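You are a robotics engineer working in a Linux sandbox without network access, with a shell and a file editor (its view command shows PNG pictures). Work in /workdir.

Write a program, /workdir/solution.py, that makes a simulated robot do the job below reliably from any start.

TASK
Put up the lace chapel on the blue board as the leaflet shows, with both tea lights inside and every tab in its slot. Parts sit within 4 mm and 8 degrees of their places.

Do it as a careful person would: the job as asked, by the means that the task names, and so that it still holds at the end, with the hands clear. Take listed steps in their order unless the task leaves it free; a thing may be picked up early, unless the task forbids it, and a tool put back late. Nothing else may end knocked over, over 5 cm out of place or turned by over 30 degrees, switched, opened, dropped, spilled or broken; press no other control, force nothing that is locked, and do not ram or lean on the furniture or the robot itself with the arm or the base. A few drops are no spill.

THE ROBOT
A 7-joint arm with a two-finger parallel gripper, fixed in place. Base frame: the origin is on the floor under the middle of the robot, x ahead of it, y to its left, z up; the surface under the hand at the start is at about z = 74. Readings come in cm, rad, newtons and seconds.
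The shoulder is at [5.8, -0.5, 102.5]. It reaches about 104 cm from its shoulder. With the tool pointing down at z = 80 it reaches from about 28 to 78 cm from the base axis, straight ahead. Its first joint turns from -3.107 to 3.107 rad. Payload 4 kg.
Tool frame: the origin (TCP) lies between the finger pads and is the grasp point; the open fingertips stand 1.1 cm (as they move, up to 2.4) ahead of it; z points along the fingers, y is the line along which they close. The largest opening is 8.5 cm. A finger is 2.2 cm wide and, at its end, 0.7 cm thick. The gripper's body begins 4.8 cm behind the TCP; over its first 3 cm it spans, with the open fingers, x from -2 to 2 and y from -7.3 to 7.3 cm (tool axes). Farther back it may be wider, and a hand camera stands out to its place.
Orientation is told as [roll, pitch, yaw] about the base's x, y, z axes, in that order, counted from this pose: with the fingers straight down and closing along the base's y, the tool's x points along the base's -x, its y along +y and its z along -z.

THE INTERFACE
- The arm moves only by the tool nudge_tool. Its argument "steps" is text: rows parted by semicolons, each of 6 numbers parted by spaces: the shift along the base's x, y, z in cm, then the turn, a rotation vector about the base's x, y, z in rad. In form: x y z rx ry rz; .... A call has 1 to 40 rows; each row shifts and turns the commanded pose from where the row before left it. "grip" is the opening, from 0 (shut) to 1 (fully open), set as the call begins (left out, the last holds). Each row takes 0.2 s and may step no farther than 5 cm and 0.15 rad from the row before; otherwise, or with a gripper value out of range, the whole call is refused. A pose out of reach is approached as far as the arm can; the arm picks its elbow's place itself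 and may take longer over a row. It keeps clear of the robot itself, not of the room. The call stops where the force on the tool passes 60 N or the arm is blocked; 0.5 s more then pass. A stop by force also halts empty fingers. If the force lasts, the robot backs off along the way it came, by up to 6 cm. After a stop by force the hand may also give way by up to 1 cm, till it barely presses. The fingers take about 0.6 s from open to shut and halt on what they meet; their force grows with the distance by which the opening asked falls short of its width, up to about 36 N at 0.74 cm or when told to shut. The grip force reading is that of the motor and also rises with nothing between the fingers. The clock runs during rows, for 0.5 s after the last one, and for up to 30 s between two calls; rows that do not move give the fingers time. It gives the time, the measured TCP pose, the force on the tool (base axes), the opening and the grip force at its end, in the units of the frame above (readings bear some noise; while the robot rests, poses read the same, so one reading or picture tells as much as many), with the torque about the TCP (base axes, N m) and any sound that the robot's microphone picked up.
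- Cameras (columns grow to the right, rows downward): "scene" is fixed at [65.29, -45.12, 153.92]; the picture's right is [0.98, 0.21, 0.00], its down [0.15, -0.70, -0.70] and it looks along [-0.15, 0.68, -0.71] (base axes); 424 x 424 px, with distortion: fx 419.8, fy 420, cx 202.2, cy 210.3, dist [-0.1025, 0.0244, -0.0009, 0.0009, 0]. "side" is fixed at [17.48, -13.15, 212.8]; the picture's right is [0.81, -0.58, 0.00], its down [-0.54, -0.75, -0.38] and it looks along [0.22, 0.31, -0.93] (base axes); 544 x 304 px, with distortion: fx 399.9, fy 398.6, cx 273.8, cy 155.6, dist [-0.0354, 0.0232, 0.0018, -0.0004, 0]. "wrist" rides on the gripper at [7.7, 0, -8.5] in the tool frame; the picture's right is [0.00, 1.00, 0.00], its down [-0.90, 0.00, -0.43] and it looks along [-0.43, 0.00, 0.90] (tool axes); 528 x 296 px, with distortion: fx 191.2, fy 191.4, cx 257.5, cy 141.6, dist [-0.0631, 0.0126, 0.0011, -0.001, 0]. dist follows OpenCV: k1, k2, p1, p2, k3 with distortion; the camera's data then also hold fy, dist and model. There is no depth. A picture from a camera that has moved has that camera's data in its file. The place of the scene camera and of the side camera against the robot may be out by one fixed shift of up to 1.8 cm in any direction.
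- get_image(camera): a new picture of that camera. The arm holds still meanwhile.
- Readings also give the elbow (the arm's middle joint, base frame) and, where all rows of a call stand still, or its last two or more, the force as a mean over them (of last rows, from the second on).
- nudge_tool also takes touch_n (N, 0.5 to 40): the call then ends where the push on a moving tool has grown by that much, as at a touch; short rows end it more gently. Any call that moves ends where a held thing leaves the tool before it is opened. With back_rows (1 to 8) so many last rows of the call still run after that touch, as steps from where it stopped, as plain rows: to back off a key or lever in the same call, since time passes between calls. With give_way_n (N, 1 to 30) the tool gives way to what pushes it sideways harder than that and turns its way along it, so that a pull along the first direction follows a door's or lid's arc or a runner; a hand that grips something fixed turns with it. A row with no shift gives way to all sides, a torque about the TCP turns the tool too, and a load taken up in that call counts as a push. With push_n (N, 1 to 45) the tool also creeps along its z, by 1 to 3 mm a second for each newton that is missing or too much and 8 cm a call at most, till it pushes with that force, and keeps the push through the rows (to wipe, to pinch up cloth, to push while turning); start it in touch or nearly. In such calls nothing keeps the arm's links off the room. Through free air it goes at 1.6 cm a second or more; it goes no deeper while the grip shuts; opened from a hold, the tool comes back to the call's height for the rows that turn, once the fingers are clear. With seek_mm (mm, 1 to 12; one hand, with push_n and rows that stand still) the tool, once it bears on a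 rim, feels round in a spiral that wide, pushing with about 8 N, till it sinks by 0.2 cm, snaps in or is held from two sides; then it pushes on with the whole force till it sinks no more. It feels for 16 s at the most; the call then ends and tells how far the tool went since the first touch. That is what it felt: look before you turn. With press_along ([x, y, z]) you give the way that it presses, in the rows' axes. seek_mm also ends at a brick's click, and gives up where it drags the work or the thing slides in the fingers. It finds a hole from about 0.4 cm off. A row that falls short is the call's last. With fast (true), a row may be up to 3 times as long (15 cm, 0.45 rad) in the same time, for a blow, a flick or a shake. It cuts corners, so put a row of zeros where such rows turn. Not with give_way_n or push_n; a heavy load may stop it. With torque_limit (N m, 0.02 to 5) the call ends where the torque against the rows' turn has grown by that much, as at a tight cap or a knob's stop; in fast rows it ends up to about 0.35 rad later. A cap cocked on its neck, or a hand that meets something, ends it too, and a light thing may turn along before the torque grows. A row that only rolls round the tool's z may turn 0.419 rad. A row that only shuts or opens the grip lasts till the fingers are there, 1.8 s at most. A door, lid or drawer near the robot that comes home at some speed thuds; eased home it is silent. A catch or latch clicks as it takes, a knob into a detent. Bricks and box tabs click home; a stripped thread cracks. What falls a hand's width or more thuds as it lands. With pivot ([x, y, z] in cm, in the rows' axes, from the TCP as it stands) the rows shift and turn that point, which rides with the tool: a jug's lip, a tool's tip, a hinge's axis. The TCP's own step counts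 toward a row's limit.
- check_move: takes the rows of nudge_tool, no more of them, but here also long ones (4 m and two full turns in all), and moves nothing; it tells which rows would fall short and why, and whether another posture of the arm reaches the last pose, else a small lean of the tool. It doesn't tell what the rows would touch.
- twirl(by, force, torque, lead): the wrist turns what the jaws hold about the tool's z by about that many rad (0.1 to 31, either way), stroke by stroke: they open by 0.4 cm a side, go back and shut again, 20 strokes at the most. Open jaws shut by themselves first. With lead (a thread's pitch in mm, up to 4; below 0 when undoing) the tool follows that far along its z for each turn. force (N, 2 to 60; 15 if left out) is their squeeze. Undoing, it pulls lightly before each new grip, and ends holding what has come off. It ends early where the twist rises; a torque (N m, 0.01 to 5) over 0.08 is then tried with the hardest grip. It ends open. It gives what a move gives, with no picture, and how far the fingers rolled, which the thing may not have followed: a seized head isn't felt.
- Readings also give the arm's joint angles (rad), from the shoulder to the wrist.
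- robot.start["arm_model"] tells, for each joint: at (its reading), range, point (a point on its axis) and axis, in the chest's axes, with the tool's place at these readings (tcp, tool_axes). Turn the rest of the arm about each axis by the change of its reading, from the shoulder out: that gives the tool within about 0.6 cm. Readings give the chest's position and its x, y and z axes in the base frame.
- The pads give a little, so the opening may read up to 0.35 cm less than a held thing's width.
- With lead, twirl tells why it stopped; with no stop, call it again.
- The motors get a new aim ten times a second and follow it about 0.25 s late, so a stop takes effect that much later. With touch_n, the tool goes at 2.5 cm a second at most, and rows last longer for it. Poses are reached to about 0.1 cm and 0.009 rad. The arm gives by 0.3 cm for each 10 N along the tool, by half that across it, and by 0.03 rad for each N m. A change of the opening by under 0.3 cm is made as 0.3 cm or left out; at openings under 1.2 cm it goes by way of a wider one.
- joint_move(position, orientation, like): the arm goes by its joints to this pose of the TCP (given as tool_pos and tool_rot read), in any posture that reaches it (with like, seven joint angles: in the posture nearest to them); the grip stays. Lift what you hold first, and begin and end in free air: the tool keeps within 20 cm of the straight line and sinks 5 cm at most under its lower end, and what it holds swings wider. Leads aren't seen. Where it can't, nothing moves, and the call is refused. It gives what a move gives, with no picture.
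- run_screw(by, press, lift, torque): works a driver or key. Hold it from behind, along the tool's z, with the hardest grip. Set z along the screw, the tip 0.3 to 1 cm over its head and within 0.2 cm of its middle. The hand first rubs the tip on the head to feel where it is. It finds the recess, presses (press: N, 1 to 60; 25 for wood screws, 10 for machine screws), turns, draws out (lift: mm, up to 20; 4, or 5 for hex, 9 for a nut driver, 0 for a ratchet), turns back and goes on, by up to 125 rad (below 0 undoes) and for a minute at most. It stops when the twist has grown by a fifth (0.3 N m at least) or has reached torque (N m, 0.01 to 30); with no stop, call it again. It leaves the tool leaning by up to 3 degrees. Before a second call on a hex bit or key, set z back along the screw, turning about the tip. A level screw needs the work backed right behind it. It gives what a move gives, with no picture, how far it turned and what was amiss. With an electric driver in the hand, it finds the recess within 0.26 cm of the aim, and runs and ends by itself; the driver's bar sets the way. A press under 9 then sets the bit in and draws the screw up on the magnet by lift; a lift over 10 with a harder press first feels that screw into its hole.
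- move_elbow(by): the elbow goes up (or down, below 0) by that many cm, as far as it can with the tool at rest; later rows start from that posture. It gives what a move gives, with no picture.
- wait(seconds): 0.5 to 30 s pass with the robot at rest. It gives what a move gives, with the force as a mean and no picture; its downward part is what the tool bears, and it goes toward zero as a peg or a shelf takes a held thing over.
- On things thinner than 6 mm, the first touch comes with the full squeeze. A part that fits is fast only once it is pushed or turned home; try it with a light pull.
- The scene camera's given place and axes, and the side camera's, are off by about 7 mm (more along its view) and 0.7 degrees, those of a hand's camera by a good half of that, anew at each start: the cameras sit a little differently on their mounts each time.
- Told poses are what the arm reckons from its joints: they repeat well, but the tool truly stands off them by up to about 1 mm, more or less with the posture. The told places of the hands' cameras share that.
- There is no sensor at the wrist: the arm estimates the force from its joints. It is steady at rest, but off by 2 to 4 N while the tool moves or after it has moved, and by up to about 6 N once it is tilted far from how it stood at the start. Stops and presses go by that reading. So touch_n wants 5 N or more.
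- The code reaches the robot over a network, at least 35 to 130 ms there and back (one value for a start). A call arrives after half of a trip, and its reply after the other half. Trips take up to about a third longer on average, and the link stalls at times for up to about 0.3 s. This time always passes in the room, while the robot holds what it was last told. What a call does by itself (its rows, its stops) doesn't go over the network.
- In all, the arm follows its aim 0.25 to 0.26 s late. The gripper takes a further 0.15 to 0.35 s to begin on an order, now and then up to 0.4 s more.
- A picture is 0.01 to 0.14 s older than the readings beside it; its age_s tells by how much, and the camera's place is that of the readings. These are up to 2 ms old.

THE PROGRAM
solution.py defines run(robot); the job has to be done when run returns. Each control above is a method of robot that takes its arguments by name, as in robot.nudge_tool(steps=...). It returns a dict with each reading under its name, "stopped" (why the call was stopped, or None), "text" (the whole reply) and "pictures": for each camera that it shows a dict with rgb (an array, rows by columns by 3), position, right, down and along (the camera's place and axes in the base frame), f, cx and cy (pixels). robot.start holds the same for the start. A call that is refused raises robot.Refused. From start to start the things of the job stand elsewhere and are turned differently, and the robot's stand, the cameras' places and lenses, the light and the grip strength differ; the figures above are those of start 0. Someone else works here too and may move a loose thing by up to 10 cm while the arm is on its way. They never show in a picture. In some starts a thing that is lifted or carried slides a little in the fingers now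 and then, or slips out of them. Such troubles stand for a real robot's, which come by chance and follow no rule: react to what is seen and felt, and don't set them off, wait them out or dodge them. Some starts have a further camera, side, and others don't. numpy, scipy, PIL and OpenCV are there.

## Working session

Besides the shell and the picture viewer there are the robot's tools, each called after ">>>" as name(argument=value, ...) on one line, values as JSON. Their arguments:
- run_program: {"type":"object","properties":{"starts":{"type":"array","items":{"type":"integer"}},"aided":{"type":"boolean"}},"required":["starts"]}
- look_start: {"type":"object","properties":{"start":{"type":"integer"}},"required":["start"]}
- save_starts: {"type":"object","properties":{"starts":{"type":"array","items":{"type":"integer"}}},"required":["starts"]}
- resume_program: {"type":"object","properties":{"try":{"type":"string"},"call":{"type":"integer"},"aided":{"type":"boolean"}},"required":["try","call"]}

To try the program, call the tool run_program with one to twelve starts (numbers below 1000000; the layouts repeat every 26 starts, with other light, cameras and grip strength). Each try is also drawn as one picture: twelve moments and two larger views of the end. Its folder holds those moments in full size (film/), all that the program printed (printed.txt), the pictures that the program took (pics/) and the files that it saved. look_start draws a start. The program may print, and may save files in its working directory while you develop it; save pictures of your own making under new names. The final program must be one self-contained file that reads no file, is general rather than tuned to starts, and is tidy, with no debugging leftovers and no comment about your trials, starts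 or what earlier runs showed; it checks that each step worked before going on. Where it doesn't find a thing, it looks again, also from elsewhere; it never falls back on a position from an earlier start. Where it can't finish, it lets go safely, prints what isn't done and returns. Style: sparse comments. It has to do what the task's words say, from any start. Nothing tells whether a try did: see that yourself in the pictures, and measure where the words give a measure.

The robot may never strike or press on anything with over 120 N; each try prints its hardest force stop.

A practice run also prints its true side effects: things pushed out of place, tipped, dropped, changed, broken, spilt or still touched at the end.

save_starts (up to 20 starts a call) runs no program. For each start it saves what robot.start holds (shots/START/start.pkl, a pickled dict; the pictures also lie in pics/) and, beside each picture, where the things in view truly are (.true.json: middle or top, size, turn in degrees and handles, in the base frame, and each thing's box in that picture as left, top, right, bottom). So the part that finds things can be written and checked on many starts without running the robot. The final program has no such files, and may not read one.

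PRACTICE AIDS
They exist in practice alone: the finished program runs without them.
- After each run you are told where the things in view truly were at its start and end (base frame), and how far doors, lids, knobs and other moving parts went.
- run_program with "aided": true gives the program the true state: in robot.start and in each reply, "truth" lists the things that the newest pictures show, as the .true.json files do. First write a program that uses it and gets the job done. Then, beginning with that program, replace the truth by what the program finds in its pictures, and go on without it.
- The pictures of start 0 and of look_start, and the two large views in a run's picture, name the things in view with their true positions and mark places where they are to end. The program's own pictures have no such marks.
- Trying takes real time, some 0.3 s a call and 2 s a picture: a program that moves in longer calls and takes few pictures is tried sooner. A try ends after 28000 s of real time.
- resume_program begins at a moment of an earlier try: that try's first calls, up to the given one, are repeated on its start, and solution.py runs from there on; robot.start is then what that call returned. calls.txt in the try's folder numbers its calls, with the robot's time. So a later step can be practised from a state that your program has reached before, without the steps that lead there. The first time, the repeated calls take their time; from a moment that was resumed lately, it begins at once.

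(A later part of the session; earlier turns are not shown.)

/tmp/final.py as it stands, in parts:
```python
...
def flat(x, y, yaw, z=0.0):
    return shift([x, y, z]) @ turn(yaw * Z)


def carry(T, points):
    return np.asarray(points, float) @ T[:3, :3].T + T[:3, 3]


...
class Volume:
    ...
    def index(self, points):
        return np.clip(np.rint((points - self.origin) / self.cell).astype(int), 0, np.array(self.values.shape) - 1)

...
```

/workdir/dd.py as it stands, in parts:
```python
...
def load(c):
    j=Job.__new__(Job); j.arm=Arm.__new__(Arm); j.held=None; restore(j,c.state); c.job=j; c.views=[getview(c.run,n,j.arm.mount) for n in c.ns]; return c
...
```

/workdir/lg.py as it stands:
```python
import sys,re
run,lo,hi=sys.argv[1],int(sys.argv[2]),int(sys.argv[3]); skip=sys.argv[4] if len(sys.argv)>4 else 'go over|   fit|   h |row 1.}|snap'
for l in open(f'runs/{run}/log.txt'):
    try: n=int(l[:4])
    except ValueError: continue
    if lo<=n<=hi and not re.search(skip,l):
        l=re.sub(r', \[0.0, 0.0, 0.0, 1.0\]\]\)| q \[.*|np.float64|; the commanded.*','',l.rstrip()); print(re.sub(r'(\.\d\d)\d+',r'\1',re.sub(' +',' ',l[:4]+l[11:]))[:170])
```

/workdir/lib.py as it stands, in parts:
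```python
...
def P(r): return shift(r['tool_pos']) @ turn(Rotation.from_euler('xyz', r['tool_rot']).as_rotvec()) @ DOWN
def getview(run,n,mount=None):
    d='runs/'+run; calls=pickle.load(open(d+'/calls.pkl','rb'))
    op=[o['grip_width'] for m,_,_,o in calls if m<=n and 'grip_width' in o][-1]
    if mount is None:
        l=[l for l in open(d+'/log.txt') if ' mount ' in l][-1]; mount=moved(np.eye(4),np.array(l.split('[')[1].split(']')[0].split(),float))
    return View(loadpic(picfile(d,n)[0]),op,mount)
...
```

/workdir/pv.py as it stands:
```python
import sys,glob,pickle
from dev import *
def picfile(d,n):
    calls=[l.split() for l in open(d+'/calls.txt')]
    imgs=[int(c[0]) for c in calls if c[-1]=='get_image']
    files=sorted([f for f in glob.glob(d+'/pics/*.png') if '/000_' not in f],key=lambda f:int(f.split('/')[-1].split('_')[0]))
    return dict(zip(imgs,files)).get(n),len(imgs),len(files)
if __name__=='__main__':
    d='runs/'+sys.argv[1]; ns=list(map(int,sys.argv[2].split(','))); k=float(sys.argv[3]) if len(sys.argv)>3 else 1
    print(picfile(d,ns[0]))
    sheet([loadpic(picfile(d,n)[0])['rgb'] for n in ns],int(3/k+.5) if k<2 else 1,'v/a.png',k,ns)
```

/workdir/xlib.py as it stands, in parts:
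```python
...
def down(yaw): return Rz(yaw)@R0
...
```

```bash
cd /workdir; ls runs/032_start300/pics | sed -n 1,12p; cat cs.py | head -30; grep -n "get_image" runs/032_start300/calls.txt | head -3; for d in runs/0{24,32}_*; do awk -v d=$d '/== gable/{g=$0} /TRY gable 0 0 /{if(g){n=split(g,a,"grasp"); split(a[1],b,"to "); print substr(d,6), b[2], a[2], $NF; g=""}}' $d/log.txt; done | sort -k9 | cut -c1-120
```

```text
000_scene.json
000_scene.png
000_side.json
000_side.png
000_wrist.json
000_wrist.png
004_wrist.json
004_wrist.png
006_wrist.json
006_wrist.png
010_wrist.json
010_wrist.png
from dd import *
def case(run,n):
    run=glob.glob(f'runs/{run}')[0]
    cs=pickle.load(open(f'{run}/cases.pkl','rb')); k=max(m for m in cs if m<=n); d=cs[k]; c=Case(); c.n=k; c.run=run[5:]
    j=Job.__new__(Job); j.arm=Arm.__new__(Arm); j.held=None; restore(j,d); c.job=j; q=d['case']
    c.part=j.things[q['part']]; c.kind=c.part.kind; c.others=[t for t in j.things if t is not c.part]; c.centre=q['centre']; c.hints=q['hints']; c.ns=q['views']; c.views=[]
    for m in c.ns:
        if not glob.glob(f'{run}/view{m}.pkl'): c.views.append(getview(c.run,m,j.arm.mount)); continue
        p=pickle.load(open(f'{run}/view{m}.pkl','rb')); p['rgb']=cv2.imdecode(p['rgb'],1); c.views.append(View(p,p['opening'],j.arm.mount))
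    return c
def solve(c): return find_fallen(c.views,[],c.kind,c.others,c.centre,18,c.hints[:1])
def ev(v): return np.repeat((v.layers[[k for k in HEIGHT if k in v.layers][0]]*127+128).clip(0,255).astype(np.uint8)[...,None],3,2)
def prep(c): mark_evidence(c.views,c.kind,c.others)
def truths(c):
    calls=pickle.load(open(f'runs/{c.run}/calls.pkl','rb')); key=c.kind.split()[0]
    ts={tuple(t['centre']):t for n,a,k,o in calls if n in c.ns[-8:] for t in o.get('truth',[]) if key in t['name']}
    known=[carry(t.pose,[0,0,HEIGHT[c.kind]/2]) for t in c.others if t.kind==c.kind]
    return [t for t in ts.values() if all(norm(p-t['centre'])>0.5 for p in known)]
3:3 10.1 s get_image
5:5 13.1 s get_image
7:7 16.7 s get_image
032_start375 [-1.6  2.8 90. ]   [ 0.7 -0.   8.5] lean 38 cost 2.8 -0.01
032_start326 [-1.6  2.8 90. ]   [ 0.6 -0.   8.6] lean 30 cost 2.4 0.99
032_start300 [-1.6  2.8 90. ]   [ 0.6 -0.   8.6] lean 30 cost 2.4 1.51
032_start323 [-1.6  2.8 90. ]   [ 0.6 -0.   8.6] lean 30 cost 2.8 1.29
024_start128 [-1.6  2.8 90. ]   [ 0.3 -0.   8.9] lean 15 cost 1.8 -0.01
032_start357 [  9.4   2.8 -90. ]   [0.6 0.  8.6] lean 30 cost 2.9 0.02
032_start300 [  9.4   2.8 -90. ]   [0.4 0.  8.8] lean 23 cost 1.6 -0.02
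032_start326 [  9.4   2.8 -90. ]   [0.4 0.  8.8] lean 23 cost 1.6 -0.03
032_start375 [  9.4   2.8 -90. ]   [0.4 0.  8.8] lean 23 cost 1.8 -0.01
032_start324 [  9.4   2.8 -90. ]   [0.3 0.  8.9] lean 15 cost 1.0 0.00
024_start133 [  9.4   2.8 -90. ]   [0.3 0.  8.9] lean 15 cost 1.1 -0.01
032_start303 [  9.4   2.8 -90. ]   [0.3 0.  8.9] lean 15 cost 1.1 0.97
024_start132 [  9.4   2.8 -90. ]   [0.3 0.  8.9] lean 15 cost 1.3 -0.04
032_start366 [  9.4   2.8 -90. ]   [0.3 0.  8.9] lean 15 cost 1.3 0.30
032_start392 [  9.4   2.8 -90. ]   [0.3 0.  8.9] lean 15 cost 1.3 1.20
024_start124 [  9.4   2.8 -90. ]   [0.1 0.  8.9] lean 4 cost 1.2 -0.00
024_start134 [  9.4   2.8 -90. ]   [0.1 0.  8.9] lean 8 cost 0.6 -0.04
024_start130 [  9.4   2.8 -90. ]   [0.1 0.  8.9] lean 8 cost 0.9 -0.02
024_start135 [  9.4   2.8 -90. ]   [-0.  0.  9.] lean 0 cost 0.1 -0.00
024_start131 [  9.4   2.8 -90. ]   [-0.  0.  9.] lean 0 cost 0.1 1.43
024_start125 [  9.4   2.8 -90. ]   [-0.  0.  9.] lean 0 cost 0.2 0.01
024_start127 [  9.4   2.8 -90. ]   [-0.  0.  9.] lean 0 cost 0.4 0.00
024_start124 [  9.4   2.8 -90. ]   [-0.  0.  9.] lean 0 cost 0.5 1.13
024_start128 [  9.4   2.8 -90. ]   [-0.  0.  9.] lean 0 cost 0.6 0.04
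032_start330 [  9.4   2.8 -90. ]   [ 0.7 -0.   8.5] lean 38 cost 3.3 -0.05
024_start129 [  9.4   2.8 -90. ]   [ 0.6 -0.   8.6] lean 30 cost 2.4 -0.05
032_start389 [  9.4   2.8 -90. ]   [ 0.6 -0.   8.6] lean 30 cost 2.4 0.03
032_start347 [  9.4   2.8 -90. ]   [ 0.4 -0.   8.8] lean 23 cost 2.1 -0.02
024_start131 [-1.6  2.8 90. ]   [-0.  0.  9.] lean 0 cost 0.5 -0.00
032_start347 [-1.6  2.8 90. ]   [0.3 0.  8.9] lean 15 cost 1.2 -0.00
024_start129 [-1.6  2.8 90. ]   [0.4 0.  8.8] lean 23 cost 1.6 0.01
032_start389 [-1.6  2.8 90. ]   [0.4 0.  8.8] lean 23 cost 1.6 0.01
032_start357 [-1.6  2.8 90. ]   [0.4 0.  8.8] lean 23 cost 1.6 1.96
032_start323 [-1.6  2.8 90. ]   [0.4 0.  8.8] lean 23 cost 1.8 -0.01
032_start324 [-1.6  2.8 90. ]   [0.4 0.  8.8] lean 23 cost 1.9 0.03
032_start303 [-1.6  2.8 90. ]   [0.4 0.  8.8] lean 23 cost 2.0 0.00
032_start330 [-1.6  2.8 90. ]   [0.4 0.  8.8] lean 23 cost 2.1 1.47
024_start132 [-1.6  2.8 90. ]   [0.4 0.  8.8] lean 23 cost 2.2 -0.01
032_start366 [-1.6  2.8 90. ]   [0.4 0.  8.8] lean 23 cost 2.2 0.03
032_start392 [-1.6  2.8 90. ]   [0.4 0.  8.8] lean 23 cost 2.2 1.16
024_start133 [-1.6  2.8 90. ]   [0.4 0.  8.8] lean 23 cost 2.7 1.27
024_start135 [-1.6  2.8 90. ]   [0.1 0.  8.9] lean 4 cost 0.7 2.56
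024_start125 [-1.6  2.8 90. ]   [0.1 0.  8.9] lean 4 cost 0.8 -0.01
024_start134 [-1.6  2.8 90. ]   [0.1 0.  8.9] lean 8 cost 1.4 1.12
024_start127 [-1.6  2.8 90. ]   [0.1 0.  8.9] lean 8 cost 1.7 0.00
```

```bash
cd /workdir; cat > tr.py <<'EOF'
import glob,sys,re,collections
S=collections.defaultdict(list)
for g in sys.argv[1:]:
  for f in sorted(glob.glob(f'runs/{g}/log.txt')):
    cur=None
    for l in open(f):
        b=l[12:]
        if b.startswith('== '): cur=dict(run=f[5:-8],n=int(l[:4]),kind=b[3:b.index('[')].strip(),tries=[],slid=[],lean=b.split('lean')[1].split()[0]); S[cur['kind']].append(cur)
        elif b.startswith(('RESCUE','FORCED')): cur=None
        elif cur and b.startswith('TRY'): w=b.split(); cur['tries'].append((float(w[-4]),float(w[-3]),float(w[-1])))
        elif cur and b.startswith('SLID'): cur['slid'].append(float(b.split()[1]))
for k,v in S.items():
    v=[c for c in v if c['tries']]
    if not v: continue
    print(k,len(v),'first miss',sum(len(c['tries'])>1 for c in v))
    for c in v:
        if len(c['tries'])>2: print('   ',c['run'],c['n'],'lean',c['lean'],'tries',len(c['tries']),'first',c['tries'][0][2],'last',c['tries'][-1],'slid',c['slid'])
EOF
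python3 tr.py '032*' '024*'; cat dd.py | head -40; rm -f v/a.png; python3 - <<'EOF'
import cv2,numpy as np
rows=[]
for s,ns in ((300,(101,107,109)),(323,(98,104,106)),(357,(131,137,139))):
    rows.append(np.hstack([cv2.resize(cv2.imread(f'/workdir/runs/032_start{s}/pics/{n:03d}_wrist.png')[40:,130:390],None,fx=1.8,fy=1.8,interpolation=cv2.INTER_CUBIC) for n in ns]))
cv2.imwrite('/workdir/v/a.png',np.vstack(rows))
EOF
```

```text
gable 40 first miss 11
    032_start300 96 lean 30 tries 14 first 1.51 last (0.18, 0.0, 0.92) slid [0.59, -0.06, 0.41]
    032_start323 93 lean 30 tries 14 first 1.29 last (0.18, 0.0, 1.2) slid [0.32, 1.09, -0.01]
    032_start330 130 lean 23 tries 8 first 1.47 last (-0.09, 0.09, 0.04) slid [0.43, -0.01]
    032_start357 126 lean 23 tries 14 first 1.96 last (0.18, 0.0, 1.02) slid [0.97, -0.01, 0.0]
    032_start392 113 lean 23 tries 4 first 1.16 last (0.0, -0.09, 0.07) slid [-0.04]
long wall 45 first miss 10
    032_start323 348 lean 4 tries 6 first 0.88 last (0.09, 0.0, 0.08) slid [-0.07]
    032_start366 165 lean 8 tries 3 first 0.7 last (-0.09, 0.0, 0.06) slid [0.64]
    032_start366 212 lean 4 tries 5 first 1.22 last (0.0, 0.09, 0.65) slid [0.44]
    032_start375 178 lean 4 tries 3 first 1.1 last (-0.09, 0.0, 0.06) slid [-0.04]
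    024_start124 277 lean 0 tries 3 first 0.9 last (-0.09, 0.0, 0.03) slid [-0.05]
    024_start134 175 lean 0 tries 3 first 0.92 last (-0.09, 0.0, 0.05) slid [-0.05]
tall wall 83 first miss 17
    032_start303 227 lean 0 tries 3 first 1.15 last (-0.09, 0.0, 0.08) slid [-0.06]
    032_start324 234 lean 0 tries 3 first 0.99 last (-0.09, 0.0, 0.06) slid [-0.07]
    032_start326 298 lean 0 tries 6 first 0.92 last (0.09, 0.0, 0.06) slid [-0.1]
    032_start326 367 lean 0 tries 3 first 1.01 last (-0.09, 0.0, 0.04) slid [-0.04]
    032_start366 298 lean 0 tries 3 first 1.16 last (-0.09, 0.0, 0.05) slid [-0.04]
    032_start366 349 lean 0 tries 3 first 0.73 last (-0.09, 0.0, 0.05) slid [0.66]
    032_start392 350 lean 0 tries 3 first 1.13 last (-0.09, 0.0, 0.05) slid [-0.08]
fence 81 first miss 15
    032_start326 524 lean 0 tries 9 first 1.01 last (0.09, -0.09, 0.03) slid [-0.03, 0.0]
    032_start326 626 lean 4 tries 4 first 0.98 last (0.0, -0.09, 0.06) slid [-0.04]
    024_start133 597 lean 23 tries 3 first 0.95 last (-0.09, 0.0, 0.03) slid [-0.05]
    024_start134 495 lean 0 tries 3 first 1.21 last (-0.09, 0.0, 0.04) slid [0.21]
    024_start135 676 lean 23 tries 5 first 1.25 last (0.0, 0.09, 0.07) slid [0.38]
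fir 60 first miss 7
    032_start347 544 lean 8 tries 5 first 2.43 last (0.0, 0.09, 0.06) slid [1.43]
    032_start366 625 lean 0 tries 3 first 1.55 last (-0.09, 0.0, 0.15) slid [0.27]
    032_start392 587 lean 0 tries 6 first 1.59 last (0.09, 0.0, -0.24) slid [0.32]
from lib import *
class Case: pass
def cases(pat):
    out=[]
    for d in sorted(glob.glob('runs/'+pat)):
        L=open(d+'/log.txt').read().split('\n'); st=pickle.load(open(d+'/states.pkl','rb')); ic=imagecalls(d[5:]); c=None
        for l in L:
            if l[12:16]=='DROP':
                c=Case(); c.run=d[5:]; c.n=int(l[:4]); c.kind,T=eval(l[17:]); c.T=np.array(T); c.state=st[c.n]
            if l[12:15]=='END' and c: c.ns=[n for n in ic if c.n<n<=int(l[:4])]; out.append(c); c=None
    return out
def load(c):
    j=Job.__new__(Job); j.arm=Arm.__new__(Arm); j.held=None; restore(j,c.state); c.job=j; c.views=[getview(c.run,n,j.arm.mount) for n in c.ns]; return c
def crop(v,p,half=60,k=1.5,im=None):
    im=v.lens['rgb'] if im is None else im
    q=np.clip(np.rint(v.project(np.array(p,float))).astype(int),0,[527,295]); im=np.pad(im,((half,)*2,(half,)*2)+((0,0),)*(im.ndim-2))
    return cv2.resize(im[q[1]:q[1]+2*half,q[0]:q[0]+2*half],None,fx=k,fy=k,interpolation=cv2.INTER_CUBIC)
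if __name__=='__main__':
    ims=[];lab=[]
    for i,c in enumerate(cases(sys.argv[1])):
        load(c); print(i,c.run,c.kind,c.T[:3,3],len(c.ns)); ims.append(crop(c.views[2],np.r_[c.T[:2,3],78],65,1.6)); lab.append(i)
    sheet(ims,6,'v/a.png',1,lab)
def over(v,kind,T,half=65,k=2):
    im=cv2.resize(np.ascontiguousarray(v.lens['rgb']),None,fx=k,fy=k,interpolation=cv2.INTER_CUBIC)
    L=[v.project(carry(T,outline(kind)))] if kind in PANELS else [cv2.convexHull(v.project(carry(T,b)).astype(np.float32))[:,0] for b in pieces(kind)]+[v.project(carry(T,[[0,0,HEIGHT[kind]-1.2],[0,0,HEIGHT[kind]]]))]
    for l in L: cv2.polylines(im,[np.rint(((l+.5)*k-.5)*8).astype(np.int32)],True,(255,0,255),1,cv2.LINE_AA,3)
    q=np.clip(np.rint(v.project(carry(T,cloud(kind).mean(0)))*k).astype(int),0,[527*k,295*k]).astype(int); h=int(half*k); im=np.pad(im,((h,h),(h,h),(0,0)))
    return im[q[1]:q[1]+2*h,q[0]:q[0]+2*h]
def truthof(c,T):
    if c.kind not in PANELS: return ''
    calls=pickle.load(open(f'runs/{c.run}/calls.pkl','rb')); key=c.kind.split()[0]
    ts=[t for n,a,k,o in calls if n in c.ns for t in o.get('truth',[]) if key in t['name']]
    if not ts: return ''
    p=carry(T,[0,0,HEIGHT[c.kind]/2]); t=min(ts,key=lambda t:norm(p-t['centre'])); z=carry(T,hull(c.kind))[:,2]
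    return 'err %s tilt %.0f/%s z %s'%((p-t['centre']).round(2),np.degrees(np.arccos(T[2,2])),t['tilt'],(np.array([z.min(),z.max()])-t['foot_top_z']).round(2))[ WARN:0@0.010] global loadsave.cpp:275 findDecoder imread_('/workdir/runs/032_start300/pics/101_wrist.png'): can't open/read file: check file path/integrity
Traceback (most recent call last):
  File "<stdin>", line 4, in <module>
TypeError: 'NoneType' object is not subscriptable
```

```bash
cd /workdir; cat lib.py; rm -f v/a.png; python3 - <<'EOF'
from lib import *
rows=[]
for s,ns in ((300,(101,107,109)),(323,(98,104,106)),(357,(131,137,139))):
    rows.append(np.hstack([cv2.resize(np.ascontiguousarray(getview(f'032_start{s}',n,np.eye(4)).lens['rgb'][90:,150:370,::-1]),None,fx=2,fy=2,interpolation=cv2.INTER_CUBIC) for n in ns]))
cv2.imwrite('/workdir/v/a.png',np.vstack(rows))
EOF
```

```text
import glob,time,pickle,json,sys
exec(compile(''.join(open(f).read() for f in sorted(glob.glob('/workdir/src/[0-8]*.py'))),'solution_src','exec'))
from dev import sheet,truth,start,loadpic
np.set_printoptions(precision=3,suppress=True,linewidth=200)
def xyt(T): return np.r_[T[:2,3],np.degrees(np.arctan2(T[1,0],T[0,0]))].round(2)
def overlay(view,items,k=2):
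    im=cv2.resize(np.ascontiguousarray(view.lens['rgb']),None,fx=k,fy=k,interpolation=cv2.INTER_CUBIC)
    for kind,T in items:
        L=[rectangle(*PLATES[kind],DECK),np.array([[0,0,DECK],[5,0,DECK]])] if kind in PLATES else [on_leaflet(rectangle(20.5,14.85,0)),rectangle(20.5,12.5,0)+11.1*Y] if kind=='leaflet' else [circle(1.8,1.8)] if kind=='tea light' else [outline(kind)] if kind in PANELS else pieces(kind)
        for l in L:
            uv=(view.project(carry(T,dotted(l,1)[0]))+.5)*k-.5
            cv2.polylines(im,[np.rint(uv*8).astype(np.int32)],True,(0,255,0),1,cv2.LINE_AA,3)
    c=cv2.findContours(cv2.resize(view.hidden.astype(np.uint8),None,fx=k,fy=k),cv2.RETR_LIST,cv2.CHAIN_APPROX_NONE)[0]; cv2.drawContours(im,c,-1,(255,0,255),1)
    return im
from pv import picfile
def P(r): return shift(r['tool_pos']) @ turn(Rotation.from_euler('xyz', r['tool_rot']).as_rotvec()) @ DOWN
def getview(run,n,mount=None):
    d='runs/'+run; calls=pickle.load(open(d+'/calls.pkl','rb'))
    op=[o['grip_width'] for m,_,_,o in calls if m<=n and 'grip_width' in o][-1]
    if mount is None:
        l=[l for l in open(d+'/log.txt') if ' mount ' in l][-1]; mount=moved(np.eye(4),np.array(l.split('[')[1].split(']')[0].split(),float))
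    return View(loadpic(picfile(d,n)[0]),op,mount)
def orthov(view,o,u,v,ur,vr,res):
    a,b=np.meshgrid(np.arange(ur[0],ur[1],1/res),np.arange(vr[1],vr[0],-1/res))
    uv=view.project(np.array(o)+a[...,None]*np.array(u)+b[...,None]*np.array(v)).astype(np.float32)
    from dev import grid
    return grid(cv2.remap(view.lens['rgb'],uv[...,0],uv[...,1],cv2.INTER_CUBIC),ur,vr,res)
def imagecalls(run): return [int(l.split()[0]) for l in open(f'runs/{run}/calls.txt') if 'get_image' in l]
def showmarks(view,kind,T,slots=(),reach=.25,k=4,half=60):
    im=cv2.resize(np.ascontiguousarray(view.lens['rgb']),None,fx=k,fy=k,interpolation=cv2.INTER_CUBIC)
    if kind in('roof','spire'):
        for b in pieces(kind):
            cv2.polylines(im,[cv2.convexHull(np.rint(((view.project(carry(T,b))+.5)*k-.5)*8).astype(np.int32))],True,(255,255,0),1,cv2.LINE_AA,3)
    for m in find_marks(view,kind,T,reach,slots):
        for p,e in zip((view.project(carry(T,m.points))+.5)*k-.5,m.misfit(T)): cv2.circle(im,tuple(np.rint(p).astype(int)),2,(0,255,0) if abs(e)<.15 else (0,0,255),-1)
    c=np.rint(view.project(carry(T,[0,0,2.]))*k).astype(int); im=np.pad(im,((half*k,)*2,(half*k,)*2,(0,0)))
    return im[c[1]:c[1]+2*half*k,c[0]:c[0]+2*half*k]
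```

View /workdir/v/a.png

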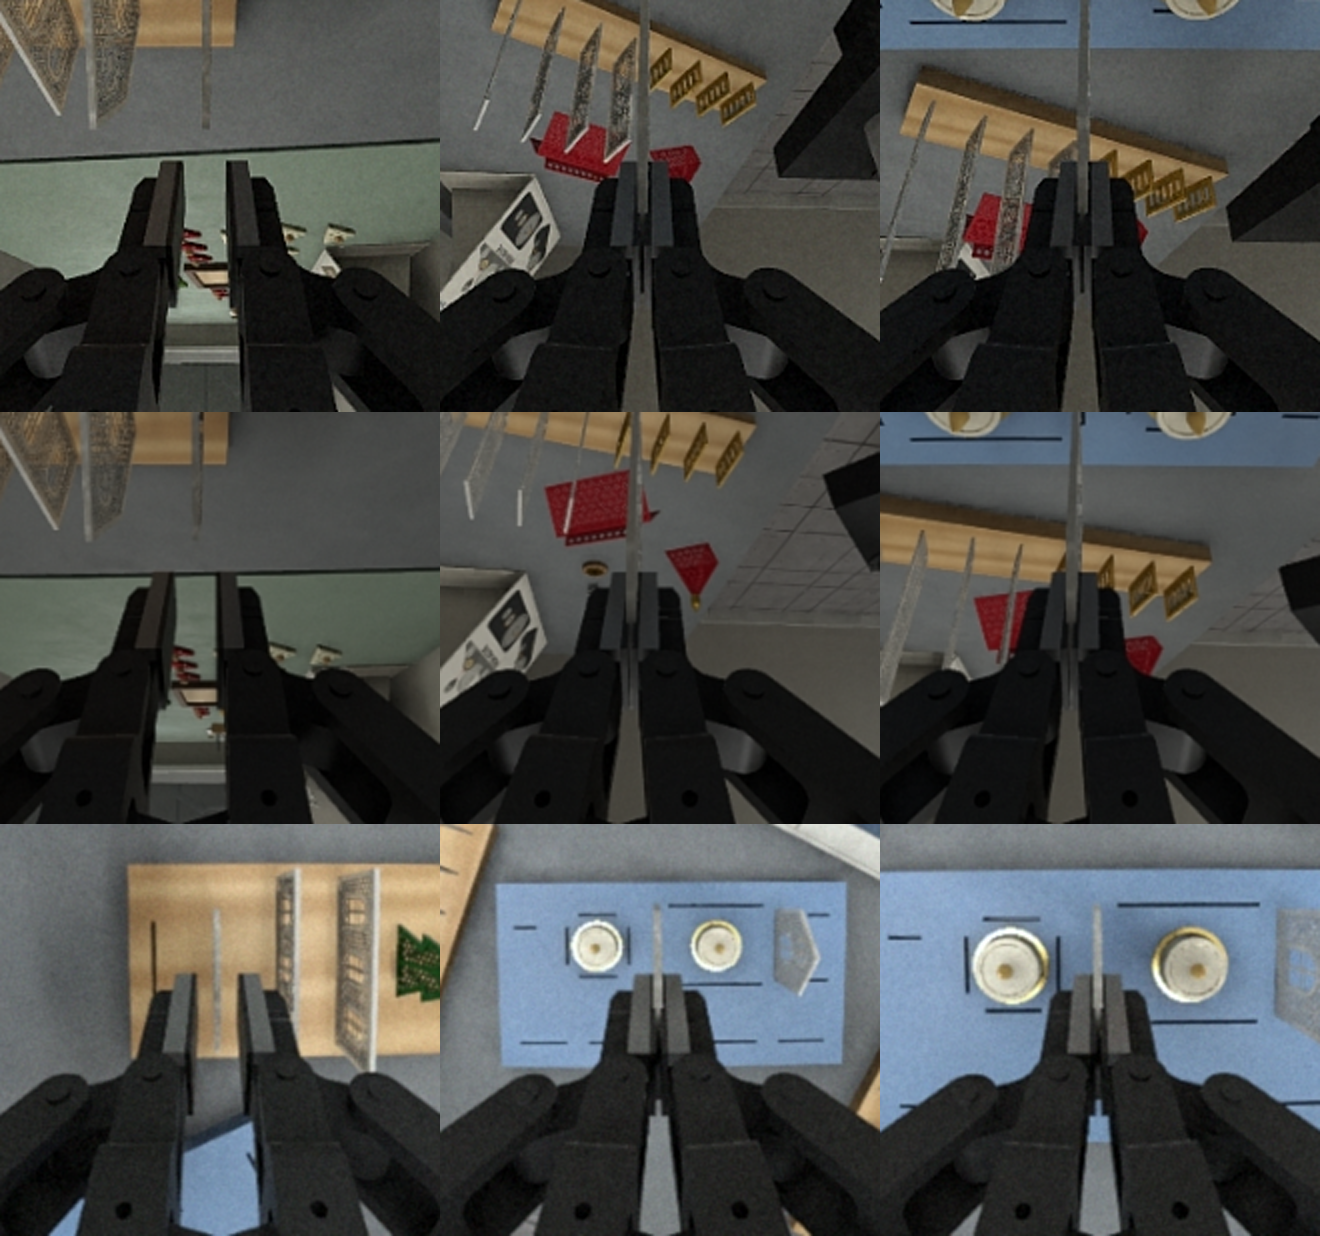

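```bash
cd /workdir; cat > sl.py <<'EOF'
from lib import *
for f in sorted(glob.glob('runs/0[1-3]*/log.txt')):
    try: calls=pickle.load(open(f.replace('log.txt','calls.pkl'),'rb'))
    except Exception: continue
    if not any('truth' in o for _,_,_,o in calls[:6]): continue
    C={n:(a,k,o) for n,a,k,o in calls}; cur=None
    def pose(n):
        while 'tool_pos' not in C[n][2]: n-=1
        return P(C[n][2])
    def tr(n,kind):
        T=pose(n); ts=[t for t in C[n][2].get('truth',[]) if kind.split()[0] in t['name']]
        t=min(ts,key=lambda t:norm(t['centre']-T[:3,3]),default=None); return T,t
    for l in open(f):
        b=l[12:]
        if b.startswith('== '): cur=dict(kind=b[3:b.index('[')].strip())
        elif b.startswith(('RESCUE','FORCED')): cur=None
        elif cur and b.startswith('gripped'): cur['g']=int(l[:4])
        elif cur and b.startswith('sight board') and 'g' in cur: cur['s']=int(l[:4])
        elif cur and b.startswith('TRY') and 's' in cur:
            try: (A,a),(B,c)=tr(cur['g'],cur['kind']),tr(cur['s'],cur['kind'])
            except KeyError: cur=None; continue
            if a and c:
                d=carry(inv(B),c['centre'])-carry(inv(A),a['centre'])
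                if 0.17<norm(d)<3: print(f[5:-8],cur['g'],cur['kind'],'d(tool)',d.round(2),'down(tool)',(-B[2,:3]).round(2),'tilt',a['tilt'],c['tilt'],b.split()[-1])
            cur=None
EOF
python3 sl.py; python3 lg.py 032_start300 110 260 | grep -E "TRY|SLID|sight b" | cut -c1-120; python3 lg.py 032_start357 140 270 | grep -E "TRY|SLID|sight b" | cut -c1-120
```

```text
018_start5 130 gable d(tool) [ 0.05  0.19 -0.06] down(tool) [-0. -0.  1.] tilt 0 0 -0.02
018_start5 212 tall wall d(tool) [-0.03 -0.17 -0.04] down(tool) [ 0. -0.  1.] tilt 0 0 -0.00
021_start10 1929 fence d(tool) [-0.13  0.14  0.1 ] down(tool) [0.06 0.   1.  ] tilt 0 0 -0.00
021_start10 2006 fence d(tool) [-0.09  0.17  0.03] down(tool) [0. 0. 1.] tilt 0 0 -0.04
021_start13 195 gable d(tool) [0.03 0.11 0.33] down(tool) [ 0. -0.  1.] tilt 0 0 0.26
021_start5 363 tall wall d(tool) [-0.07 -0.18 -0.05] down(tool) [ 0. -0.  1.] tilt 0 0 -0.00
021_start8 1249 tall wall d(tool) [0.02 0.03 0.47] down(tool) [ 0. -0.  1.] tilt 0 0 0.51
022_start102 313 long wall d(tool) [0.05 0.04 0.37] down(tool) [0. 0. 1.] tilt 0 0 0.33
022_start102 338 long wall d(tool) [0.2  0.01 2.5 ] down(tool) [0.06 0.   1.  ] tilt 0 0 2.52
022_start102 579 fence d(tool) [0.28 0.03 0.53] down(tool) [ 0.39 -0.    0.92] tilt 0 5 1.50
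022_start102 675 fence d(tool) [0.05 0.02 0.59] down(tool) [0.06 0.   1.  ] tilt 0 1 0.58
022_start102 866 fir d(tool) [0.04 0.05 0.5 ] down(tool) [ 0.06 -0.    1.  ] tilt 0 1 0.54
022_start105 212 tall wall d(tool) [-0.03  0.03  0.26] down(tool) [ 0. -0.  1.] tilt 0 0 0.32
022_start105 292 tall wall d(tool) [ 0.02 -0.07  0.53] down(tool) [0. 0. 1.] tilt 0 0 0.52
022_start105 550 fir d(tool) [ 0.06 -0.06  0.31] down(tool) [ 0.26 -0.    0.97] tilt 0 0 0.31
022_start106 148 gable d(tool) [-0.1  -0.09 -0.1 ] down(tool) [-0.26 -0.    0.97] tilt 0 0 -0.02
022_start106 202 long wall d(tool) [-0.01 -0.07  0.3 ] down(tool) [0.06 0.   1.  ] tilt 0 4 0.05
022_start106 228 tall wall d(tool) [-0.16 -0.11  0.03] down(tool) [ 0. -0.  1.] tilt 0 0 -0.00
022_start106 591 fir d(tool) [-0.21 -0.04 -0.05] down(tool) [ 0. -0.  1.] tilt 0 0 -0.04
022_start108 159 long wall d(tool) [-0.05  0.    1.33] down(tool) [ 0. -0.  1.] tilt 0 0 1.39
022_start111 765 fir d(tool) [ 0.27 -0.03  0.97] down(tool) [0.26 0.   0.97] tilt 0 1 2.22
023_start112 547 tall wall d(tool) [ 0.11 -0.14 -0.02] down(tool) [0. 0. 1.] tilt 0 0 -0.05
023_start112 601 tall wall d(tool) [ 0.14 -0.18 -0.08] down(tool) [ 0.01 -0.    1.  ] tilt 0 0 -0.00
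023_start112 735 fence d(tool) [-0.16  0.08  0.06] down(tool) [0.38 0.   0.93] tilt 0 0 0.00
023_start114 135 gable d(tool) [-0.05 -0.17  0.03] down(tool) [ 0.5  -0.    0.87] tilt 0 0 0.02
023_start114 289 tall wall d(tool) [ 0.16  0.04 -0.02] down(tool) [ 0. -0.  1.] tilt 0 0 1.15
023_start114 853 fir d(tool) [ 0.04 -0.18 -0.09] down(tool) [ 0.13 -0.    0.99] tilt 0 0 -0.01
023_start115 3206 fence d(tool) [-0.04  0.02  0.42] down(tool) [ 0. -0.  1.] tilt 0 0 1.75
023_start115 3366 fence d(tool) [0.05 0.02 0.22] down(tool) [-0. -0.  1.] tilt 0 0 1.21
023_start116 513 fence d(tool) [ 0.18 -0.1   0.49] down(tool) [0.39 0.   0.92] tilt 0 4 0.65
023_start117 314 tall wall d(tool) [ 0.07 -0.05  0.42] down(tool) [ 0. -0.  1.] tilt 0 0 0.50
023_start117 614 fir d(tool) [-0.05  0.02  0.69] down(tool) [-0.01 -0.    1.  ] tilt 0 0 0.74
023_start117 657 fir d(tool) [0.3  0.02 2.5 ] down(tool) [0.13 0.   0.99] tilt 0 0 2.54
023_start118 584 long wall d(tool) [0.02 0.06 2.37] down(tool) [ 0.06 -0.    1.  ] tilt 0 0 2.40
023_start118 701 tall wall d(tool) [-0.06  0.04  0.89] down(tool) [ 0. -0.  1.] tilt 0 0 0.96
023_start119 400 tall wall d(tool) [-0.17 -0.04 -0.06] down(tool) [0. 0. 1.] tilt 0 0 0.03
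023_start119 427 tall wall d(tool) [-0.14 -0.02 -0.09] down(tool) [ 0.01 -0.    1.  ] tilt 0 0 0.95
023_start119 641 fence d(tool) [ 0.11 -0.13  0.03] down(tool) [0. 0. 1.] tilt 0 0 -0.02
023_start120 201 gable d(tool) [0.26 0.   0.53] down(tool) [0.38 0.   0.92] tilt 0 1 0.63
023_start120 280 tall wall d(tool) [-0.08  0.02  0.61] down(tool) [-0.  0.  1.] tilt 0 0 0.68
023_start120 557 fence d(tool) [ 0.   -0.05  0.37] down(tool) [ 0.38 -0.    0.92] tilt 0 2 1.40
023_start121 236 tall wall d(tool) [ 0.18 -0.06  0.55] down(tool) [ 0.01 -0.    1.  ] tilt 0 0 0.56
023_start121 322 tall wall d(tool) [ 0.1  -0.1   0.53] down(tool) [ 0. -0.  1.] tilt 0 0 0.61
023_start121 678 fence d(tool) [0.09 0.01 0.39] down(tool) [ 0.01 -0.    1.  ] tilt 0 0 0.36
023_start121 808 fir d(tool) [0.37 0.08 2.03] down(tool) [ 0.26 -0.    0.97] tilt 0 0 2.09
023_start122 125 gable d(tool) [ 0.18 -0.12 -0.01] down(tool) [ 0.61 -0.    0.79] tilt 0 0 0.03
023_start122 180 long wall d(tool) [-0.15 -0.03  0.25] down(tool) [-0.25  0.    0.97] tilt 0 0 0.33
023_start122 280 tall wall d(tool) [ 0.23 -0.05 -0.09] down(tool) [0. 0. 1.] tilt 0 0 1.14
023_start122 618 fence d(tool) [ 0.18  0.07 -0.04] down(tool) [-0.  0.  1.] tilt 0 0 -0.03
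023_start122 646 fence d(tool) [ 0.21 -0.04  0.28] down(tool) [0.38 0.   0.92] tilt 0 3 0.43
024_start125 187 long wall d(tool) [0.01 0.06 0.26] down(tool) [0.05 0.   1.  ] tilt 0 4 1.01
024_start125 592 fir d(tool) [0.01 0.04 0.59] down(tool) [ 0.06 -0.    1.  ] tilt 0 1 0.67
024_start125 615 fir d(tool) [-0.02 -0.06  0.16] down(tool) [-0.  0.  1.] tilt 0 0 0.22
024_start134 108 gable d(tool) [-0.11  0.04  1.08] down(tool) [-0.13  0.    0.99] tilt 0 0 1.12
024_start134 502 fence d(tool) [0.01 0.04 0.24] down(tool) [0. 0. 1.] tilt 0 0 1.21
024_start134 694 fir d(tool) [-0.06  0.03  0.26] down(tool) [0. 0. 1.] tilt 0 0 0.30
024_start135 134 gable d(tool) [-0.06 -0.01  2.58] down(tool) [-0.07 -0.    1.  ] tilt 0 0 2.56
024_start135 497 tall wall d(tool) [-0.19 -0.11  0.27] down(tool) [-0. -0.  1.] tilt 0 0 0.33
024_start135 522 tall wall d(tool) [-0.21 -0.13  0.71] down(tool) [ 0. -0.  1.] tilt 0 1 0.70
024_start135 656 fence d(tool) [-0.   -0.18 -0.01] down(tool) [-0.  0.  1.] tilt 0 0 -0.02
024_start135 684 fence d(tool) [ 0.05 -0.09  0.38] down(tool) [0.38 0.   0.92] tilt 0 3 1.25
 113 TRY gable 0 0 left 1.51
 115 sight board n 138 support 57.0 share 0.95 [ 47.6 -35.3 5.12] moved [-0.04 0.01 0.01]
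 124 SLID 0.59
 131 TRY gable 0 0 left 0.91
 138 TRY gable -0.09 0.0 left 0.92
 145 TRY gable 0.0 -0.09 left 0.93
 151 TRY gable 0.0 0.09 left 1.16
 158 TRY gable 0.09 0.0 left 0.92
 165 TRY gable -0.09 -0.09 left 0.93
 167 sight board n 140 support 57.0 share 0.95 [ 47.62 -35.31 5.12] moved [ 0.02 -0.01 0. ]
 176 SLID -0.06
 182 TRY gable -0.09 0.09 left 1.23
 189 TRY gable 0.09 -0.09 left 0.97
 195 TRY gable 0.09 0.09 left 1.25
 202 TRY gable -0.18 0.0 left 0.96
 208 TRY gable 0.0 -0.18 left 1.24
 214 TRY gable 0.0 0.18 left 1.25
 216 sight board n 140 support 56.0 share 0.93 [ 47.61 -35.29 5.15] moved [-0. 0.02 0.03]
 225 SLID 0.41
 232 TRY gable 0.18 0.0 left 0.92
 146 TRY gable 0 0 left 1.96
 148 sight board n 130 support 47.0 share 0.94 [ 58.94 30.94 -23.41] moved [0.01 0.05 0.02]
 157 SLID 0.97
 164 TRY gable 0 0 left 1.01
 171 TRY gable -0.09 0.0 left 0.99
 178 TRY gable 0.0 -0.09 left 0.98
 185 TRY gable 0.0 0.09 left 1.01
 192 TRY gable 0.09 0.0 left 0.99
 199 TRY gable -0.09 -0.09 left 0.95
 201 sight board n 130 support 48.0 share 0.94 [ 58.92 30.94 -23.43] moved [-0.02 -0. -0.03]
 210 SLID -0.01
 216 TRY gable -0.09 0.09 left 1.19
 222 TRY gable 0.09 -0.09 left 1.22
 229 TRY gable 0.09 0.09 left 1.03
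 236 TRY gable -0.18 0.0 left 0.86
 242 TRY gable 0.0 -0.18 left 1.20
 248 TRY gable 0.0 0.18 left 1.20
 250 sight board n 131 support 46.0 share 0.95 [ 58.91 30.96 -23.39] moved [-0.01 0.01 0.05]
 260 SLID 0.00
 267 TRY gable 0.18 0.0 left 1.02
```

```bash
cd /workdir; cat > mo.py <<'EOF'
from lib import *
import re
for f in sorted(sum([glob.glob(f'runs/{g}/log.txt') for g in sys.argv[1:]],[])):
    try: calls=pickle.load(open(f.replace('log.txt','calls.pkl'),'rb'))
    except Exception: continue
    C={n:o for n,a,k,o in calls}; cur=None; hs=[]
    def flush():
        if cur and len(cur['t'])>2: print(f[5:-8],cur['kind'],' | '.join(cur['t'][:9]))
    for l in open(f):
        b=l[12:]; n=int(l[:4]) if l[:4].strip().isdigit() else 0
        if b.startswith('== '):
            flush(); cur=dict(kind=b[3:b.index('[')].strip(),seat=np.array(b.split('to [')[1].split(']')[0].split(),float),t=[])
        elif b.startswith(('RESCUE','FORCED')): flush(); cur=None
        elif b.startswith('sight board'): B=np.array(b.split('[')[1].split(']')[0].split(),float)
        elif b.startswith('   h '): hs.append(n)
        elif b.startswith(('TRY','SLID','SET')):
            if cur and not b.startswith('SET'):
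                S=flat(*B[:2],np.radians(B[2]),74)@flat(*cur['seat'][:2],np.radians(cur['seat'][2]),1.8)
                a,c=C[hs[0]],C[hs[-1]]; F=np.array(c['force'])-a['force']; M=np.array(c['moment'])-a['moment']
                M=M*100+np.cross(np.array(c['tool_pos'])-S[:3,3],F*[0,0,1]); w=b.split()
                cur['t'].append('%s %s x%+.1f'%('deck' if w[0]=='SLID' else '(%d,%d)'%(round(float(w[-4])/.09),round(float(w[-3])/.09)),w[-1],-(M@S[:3,1])/max(F[2],1)))
            hs=[]
    flush()
EOF
python3 mo.py '032*' '024*'
```

```text
024_start124 gable (0,0) 1.13 x-0.8 | deck -0.07 x+1.2 | (0,0) 0.06 x+2.8
024_start124 long wall (0,0) 0.90 x-0.5 | deck -0.05 x-2.7 | (0,0) 0.97 x+0.8 | (-1,0) 0.03 x-3.5
024_start124 fir (0,0) 0.97 x+0.6 | deck -0.04 x-3.6 | (0,0) 0.06 x-5.8
024_start125 long wall (0,0) 1.01 x+1.9 | deck 0.29 x-2.8 | (0,0) -0.14 x+0.2
024_start130 tall wall (0,0) 0.98 x+0.1 | deck -0.04 x+2.0 | (0,0) 0.07 x+10.8
024_start132 fence (0,0) 0.94 x-2.6 | deck -0.07 x+0.8 | (0,0) 0.05 x+2.3
024_start132 fir (0,0) 3.18 x+4.7 | deck 1.97 x+6.4 | (0,0) -0.56 x+5.6
024_start133 fence (0,0) 0.95 x+2.8 | deck -0.05 x-0.9 | (0,0) 0.98 x-0.7 | (-1,0) 0.03 x-3.7
024_start133 fence (0,0) 0.93 x+1.7 | deck -0.08 x-7.8 | (0,0) 0.07 x+0.9
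024_start133 fence (0,0) 1.15 x+1.4 | deck -0.06 x+1.1 | (0,0) 0.04 x-6.6
024_start134 gable (0,0) 1.12 x+1.3 | deck 1.08 x-0.3 | (0,0) 0.03 x-3.4
024_start134 long wall (0,0) 0.92 x+0.2 | deck -0.05 x-2.6 | (0,0) 1.03 x+7.4 | (-1,0) 0.05 x-2.5
024_start134 tall wall (0,0) 0.95 x-6.1 | deck -0.06 x-1.2 | (0,0) 0.06 x-4.2
024_start134 fence (0,0) 1.21 x-2.7 | deck 0.21 x+1.9 | (0,0) 1.02 x+3.6 | (-1,0) 0.04 x-5.4
024_start135 gable (0,0) 2.56 x-0.0 | deck 2.49 x+7.4 | (0,0) 0.07 x+5.4
024_start135 fence (0,0) 1.25 x+1.3 | deck 0.38 x-1.4 | (0,0) 0.87 x+0.4 | (-1,0) 0.88 x-3.5 | (0,-1) 1.19 x-0.4 | (0,1) 0.07 x+3.4
032_start300 gable (0,0) 1.51 x+2.9 | deck 0.59 x-2.2 | (0,0) 0.91 x+12.8 | (-1,0) 0.92 x-5.6 | (0,-1) 0.93 x+1.0 | (0,1) 1.16 x-4.7 | (1,0) 0.92 x+1.1 | (-1,-1) 0.93 x+4.2 | deck -0.06 x+1.9
032_start303 gable (0,0) 0.97 x-4.0 | deck -0.05 x-7.4 | (0,0) 0.05 x+3.7
032_start303 tall wall (0,0) 1.15 x-6.0 | deck -0.06 x-6.5 | (0,0) 1.22 x-2.1 | (-1,0) 0.08 x-1.9
032_start303 tall wall (0,0) 0.95 x-0.2 | deck -0.04 x-1.8 | (0,0) 0.04 x-4.7
032_start303 fence (0,0) 1.11 x+5.2 | deck -0.10 x-0.7 | (0,0) 0.07 x+1.1
032_start323 gable (0,0) 1.29 x+5.1 | deck 0.32 x-0.7 | (0,0) 1.00 x+6.6 | (-1,0) 0.99 x+4.1 | (0,-1) 1.20 x+11.7 | (0,1) 0.98 x+13.7 | (1,0) 1.19 x-0.6 | (-1,-1) 1.21 x+1.1 | deck 1.09 x-2.1
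032_start323 long wall (0,0) 0.88 x+8.1 | deck -0.07 x+2.6 | (0,0) 0.95 x+4.0 | (-1,0) 1.01 x+2.2 | (0,-1) 1.21 x+4.1 | (0,1) 1.22 x-5.7 | (1,0) 0.08 x+6.9
032_start323 tall wall (0,0) 1.81 x-0.0 | deck 1.72 x-9.0 | (0,0) 0.06 x-1.7
032_start323 tall wall (0,0) 1.14 x-2.6 | deck -0.06 x+4.1 | (0,0) 0.06 x+6.3
032_start323 fence (0,0) 1.65 x-1.8 | deck 1.59 x-1.4 | (0,0) 0.06 x-1.7
032_start324 tall wall (0,0) 0.99 x-1.3 | deck -0.07 x-3.7 | (0,0) 1.20 x+0.1 | (-1,0) 0.06 x-4.9
032_start326 gable (0,0) 0.99 x-0.1 | deck -0.03 x+4.2 | (0,0) 0.06 x+3.1
032_start326 tall wall (0,0) 1.14 x-9.8 | deck -0.05 x-2.5 | (0,0) 0.03 x+1.4
032_start326 tall wall (0,0) 0.92 x+1.7 | deck -0.10 x+5.1 | (0,0) 1.12 x-0.9 | (-1,0) 1.12 x+1.7 | (0,-1) 1.19 x+3.1 | (0,1) 1.08 x-0.0 | (1,0) 0.06 x+0.2
032_start326 tall wall (0,0) 1.01 x-0.1 | deck -0.04 x+2.4 | (0,0) 1.01 x+0.1 | (-1,0) 0.04 x+0.8
032_start326 fence (0,0) 1.01 x-7.8 | deck -0.03 x+8.6 | (0,0) 1.01 x-0.5 | (-1,0) 1.21 x-0.9 | (0,-1) 1.00 x-3.8 | (0,1) 1.18 x-0.0 | (1,0) 1.19 x+3.2 | (-1,-1) 1.06 x-5.2 | deck 0.00 x+4.1
032_start326 fence (0,0) 0.98 x-2.7 | deck -0.04 x+4.7 | (0,0) 1.02 x-2.9 | (-1,0) 1.20 x+6.5 | (0,-1) 0.06 x-1.6
032_start330 gable (0,0) 1.47 x+0.0 | deck 0.43 x-5.4 | (0,0) 0.97 x-1.3 | (-1,0) 0.88 x-3.4 | (0,-1) 0.93 x-1.6 | (0,1) 1.19 x-4.7 | (1,0) 1.07 x-3.6 | (-1,-1) 1.19 x-3.2 | deck -0.01 x-5.0
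032_start330 long wall (0,0) 1.17 x+3.3 | deck -0.07 x+7.2 | (0,0) 0.07 x+3.7
032_start330 tall wall (0,0) 0.98 x+2.0 | deck -0.04 x+2.9 | (0,0) 0.06 x+5.2
032_start330 fence (0,0) 0.96 x-1.9 | deck 0.91 x-2.4 | (0,0) 0.05 x-2.3
032_start330 fir (0,0) 1.13 x+2.9 | deck -0.07 x+1.7 | (0,0) 0.03 x-0.7
032_start347 tall wall (0,0) 1.03 x-2.4 | deck 0.96 x+6.3 | (0,0) 0.05 x+3.8
032_start347 fence (0,0) 1.15 x-2.6 | deck -0.05 x+2.5 | (0,0) 0.05 x-3.3
032_start347 fence (0,0) 1.14 x-0.9 | deck -0.07 x+0.7 | (0,0) 0.06 x+1.1
032_start347 fir (0,0) 2.43 x+2.0 | deck 1.43 x-3.7 | (0,0) 1.00 x-0.0 | (-1,0) 1.07 x+0.4 | (0,-1) 1.18 x+1.8 | (0,1) 0.06 x+2.3
032_start357 gable (0,0) 1.96 x+5.7 | deck 0.97 x-4.9 | (0,0) 1.01 x-0.9 | (-1,0) 0.99 x-0.7 | (0,-1) 0.98 x+3.9 | (0,1) 1.01 x+1.9 | (1,0) 0.99 x+3.5 | (-1,-1) 0.95 x-3.3 | deck -0.01 x-2.2
032_start357 long wall (0,0) 1.22 x-2.0 | deck 0.71 x-3.6 | (0,0) 0.45 x-2.1
032_start357 fence (0,0) 1.16 x+2.2 | deck -0.04 x-5.0 | (0,0) 0.05 x-1.1
032_start357 fence (0,0) 1.15 x+1.7 | deck -0.04 x-0.4 | (0,0) 0.05 x-0.2
032_start366 long wall (0,0) 0.70 x+4.0 | deck 0.64 x+6.0 | (0,0) 1.22 x+3.8 | (-1,0) 0.06 x+14.6
032_start366 long wall (0,0) 1.22 x-5.2 | deck 0.44 x+2.9 | (0,0) 0.79 x-2.8 | (-1,0) 0.79 x-6.5 | (0,-1) 1.08 x+6.7 | (0,1) 0.65 x-4.7
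032_start366 tall wall (0,0) 1.16 x+2.2 | deck -0.04 x+1.2 | (0,0) 1.20 x+2.4 | (-1,0) 0.05 x-3.9
032_start366 tall wall (0,0) 0.73 x-2.1 | deck 0.66 x+2.0 | (0,0) 1.20 x-1.3 | (-1,0) 0.05 x+0.0
032_start366 fir (0,0) 3.67 x-2.0 | deck 2.46 x-1.2 | (0,0) 0.07 x+2.3
032_start366 fir (0,0) 1.55 x+2.0 | deck 0.27 x+1.7 | (0,0) 1.12 x+2.9 | (-1,0) 0.15 x+3.5
032_start375 long wall (0,0) 1.10 x+0.5 | deck -0.04 x-3.7 | (0,0) 0.88 x+3.1 | (-1,0) 0.06 x-7.4
032_start389 long wall (0,0) 1.12 x+0.3 | deck -0.07 x+10.1 | (0,0) 0.05 x+7.1
032_start389 tall wall (0,0) 1.34 x-6.0 | deck 0.30 x+2.2 | (0,0) 0.07 x+10.8
032_start389 tall wall (0,0) 1.14 x-0.9 | deck -0.05 x+5.3 | (0,0) 0.06 x+6.7
032_start392 gable (0,0) 1.16 x+5.7 | deck -0.04 x+7.8 | (0,0) 1.19 x+0.8 | (-1,0) 1.21 x-0.4 | (0,-1) 0.07 x-2.9
032_start392 gable (0,0) 1.20 x+2.6 | deck -0.01 x-0.3 | (0,0) 0.06 x+0.7
032_start392 tall wall (0,0) 1.13 x-2.0 | deck -0.08 x+5.1 | (0,0) 1.20 x+0.4 | (-1,0) 0.05 x-3.6
032_start392 fir (0,0) 1.59 x-8.3 | deck 0.32 x+1.8 | (0,0) 1.08 x+2.3 | (-1,0) 1.12 x-2.0 | (0,-1) 0.83 x+1.3 | (0,1) 1.08 x+0.6 | (1,0) -0.24 x+1.8
```

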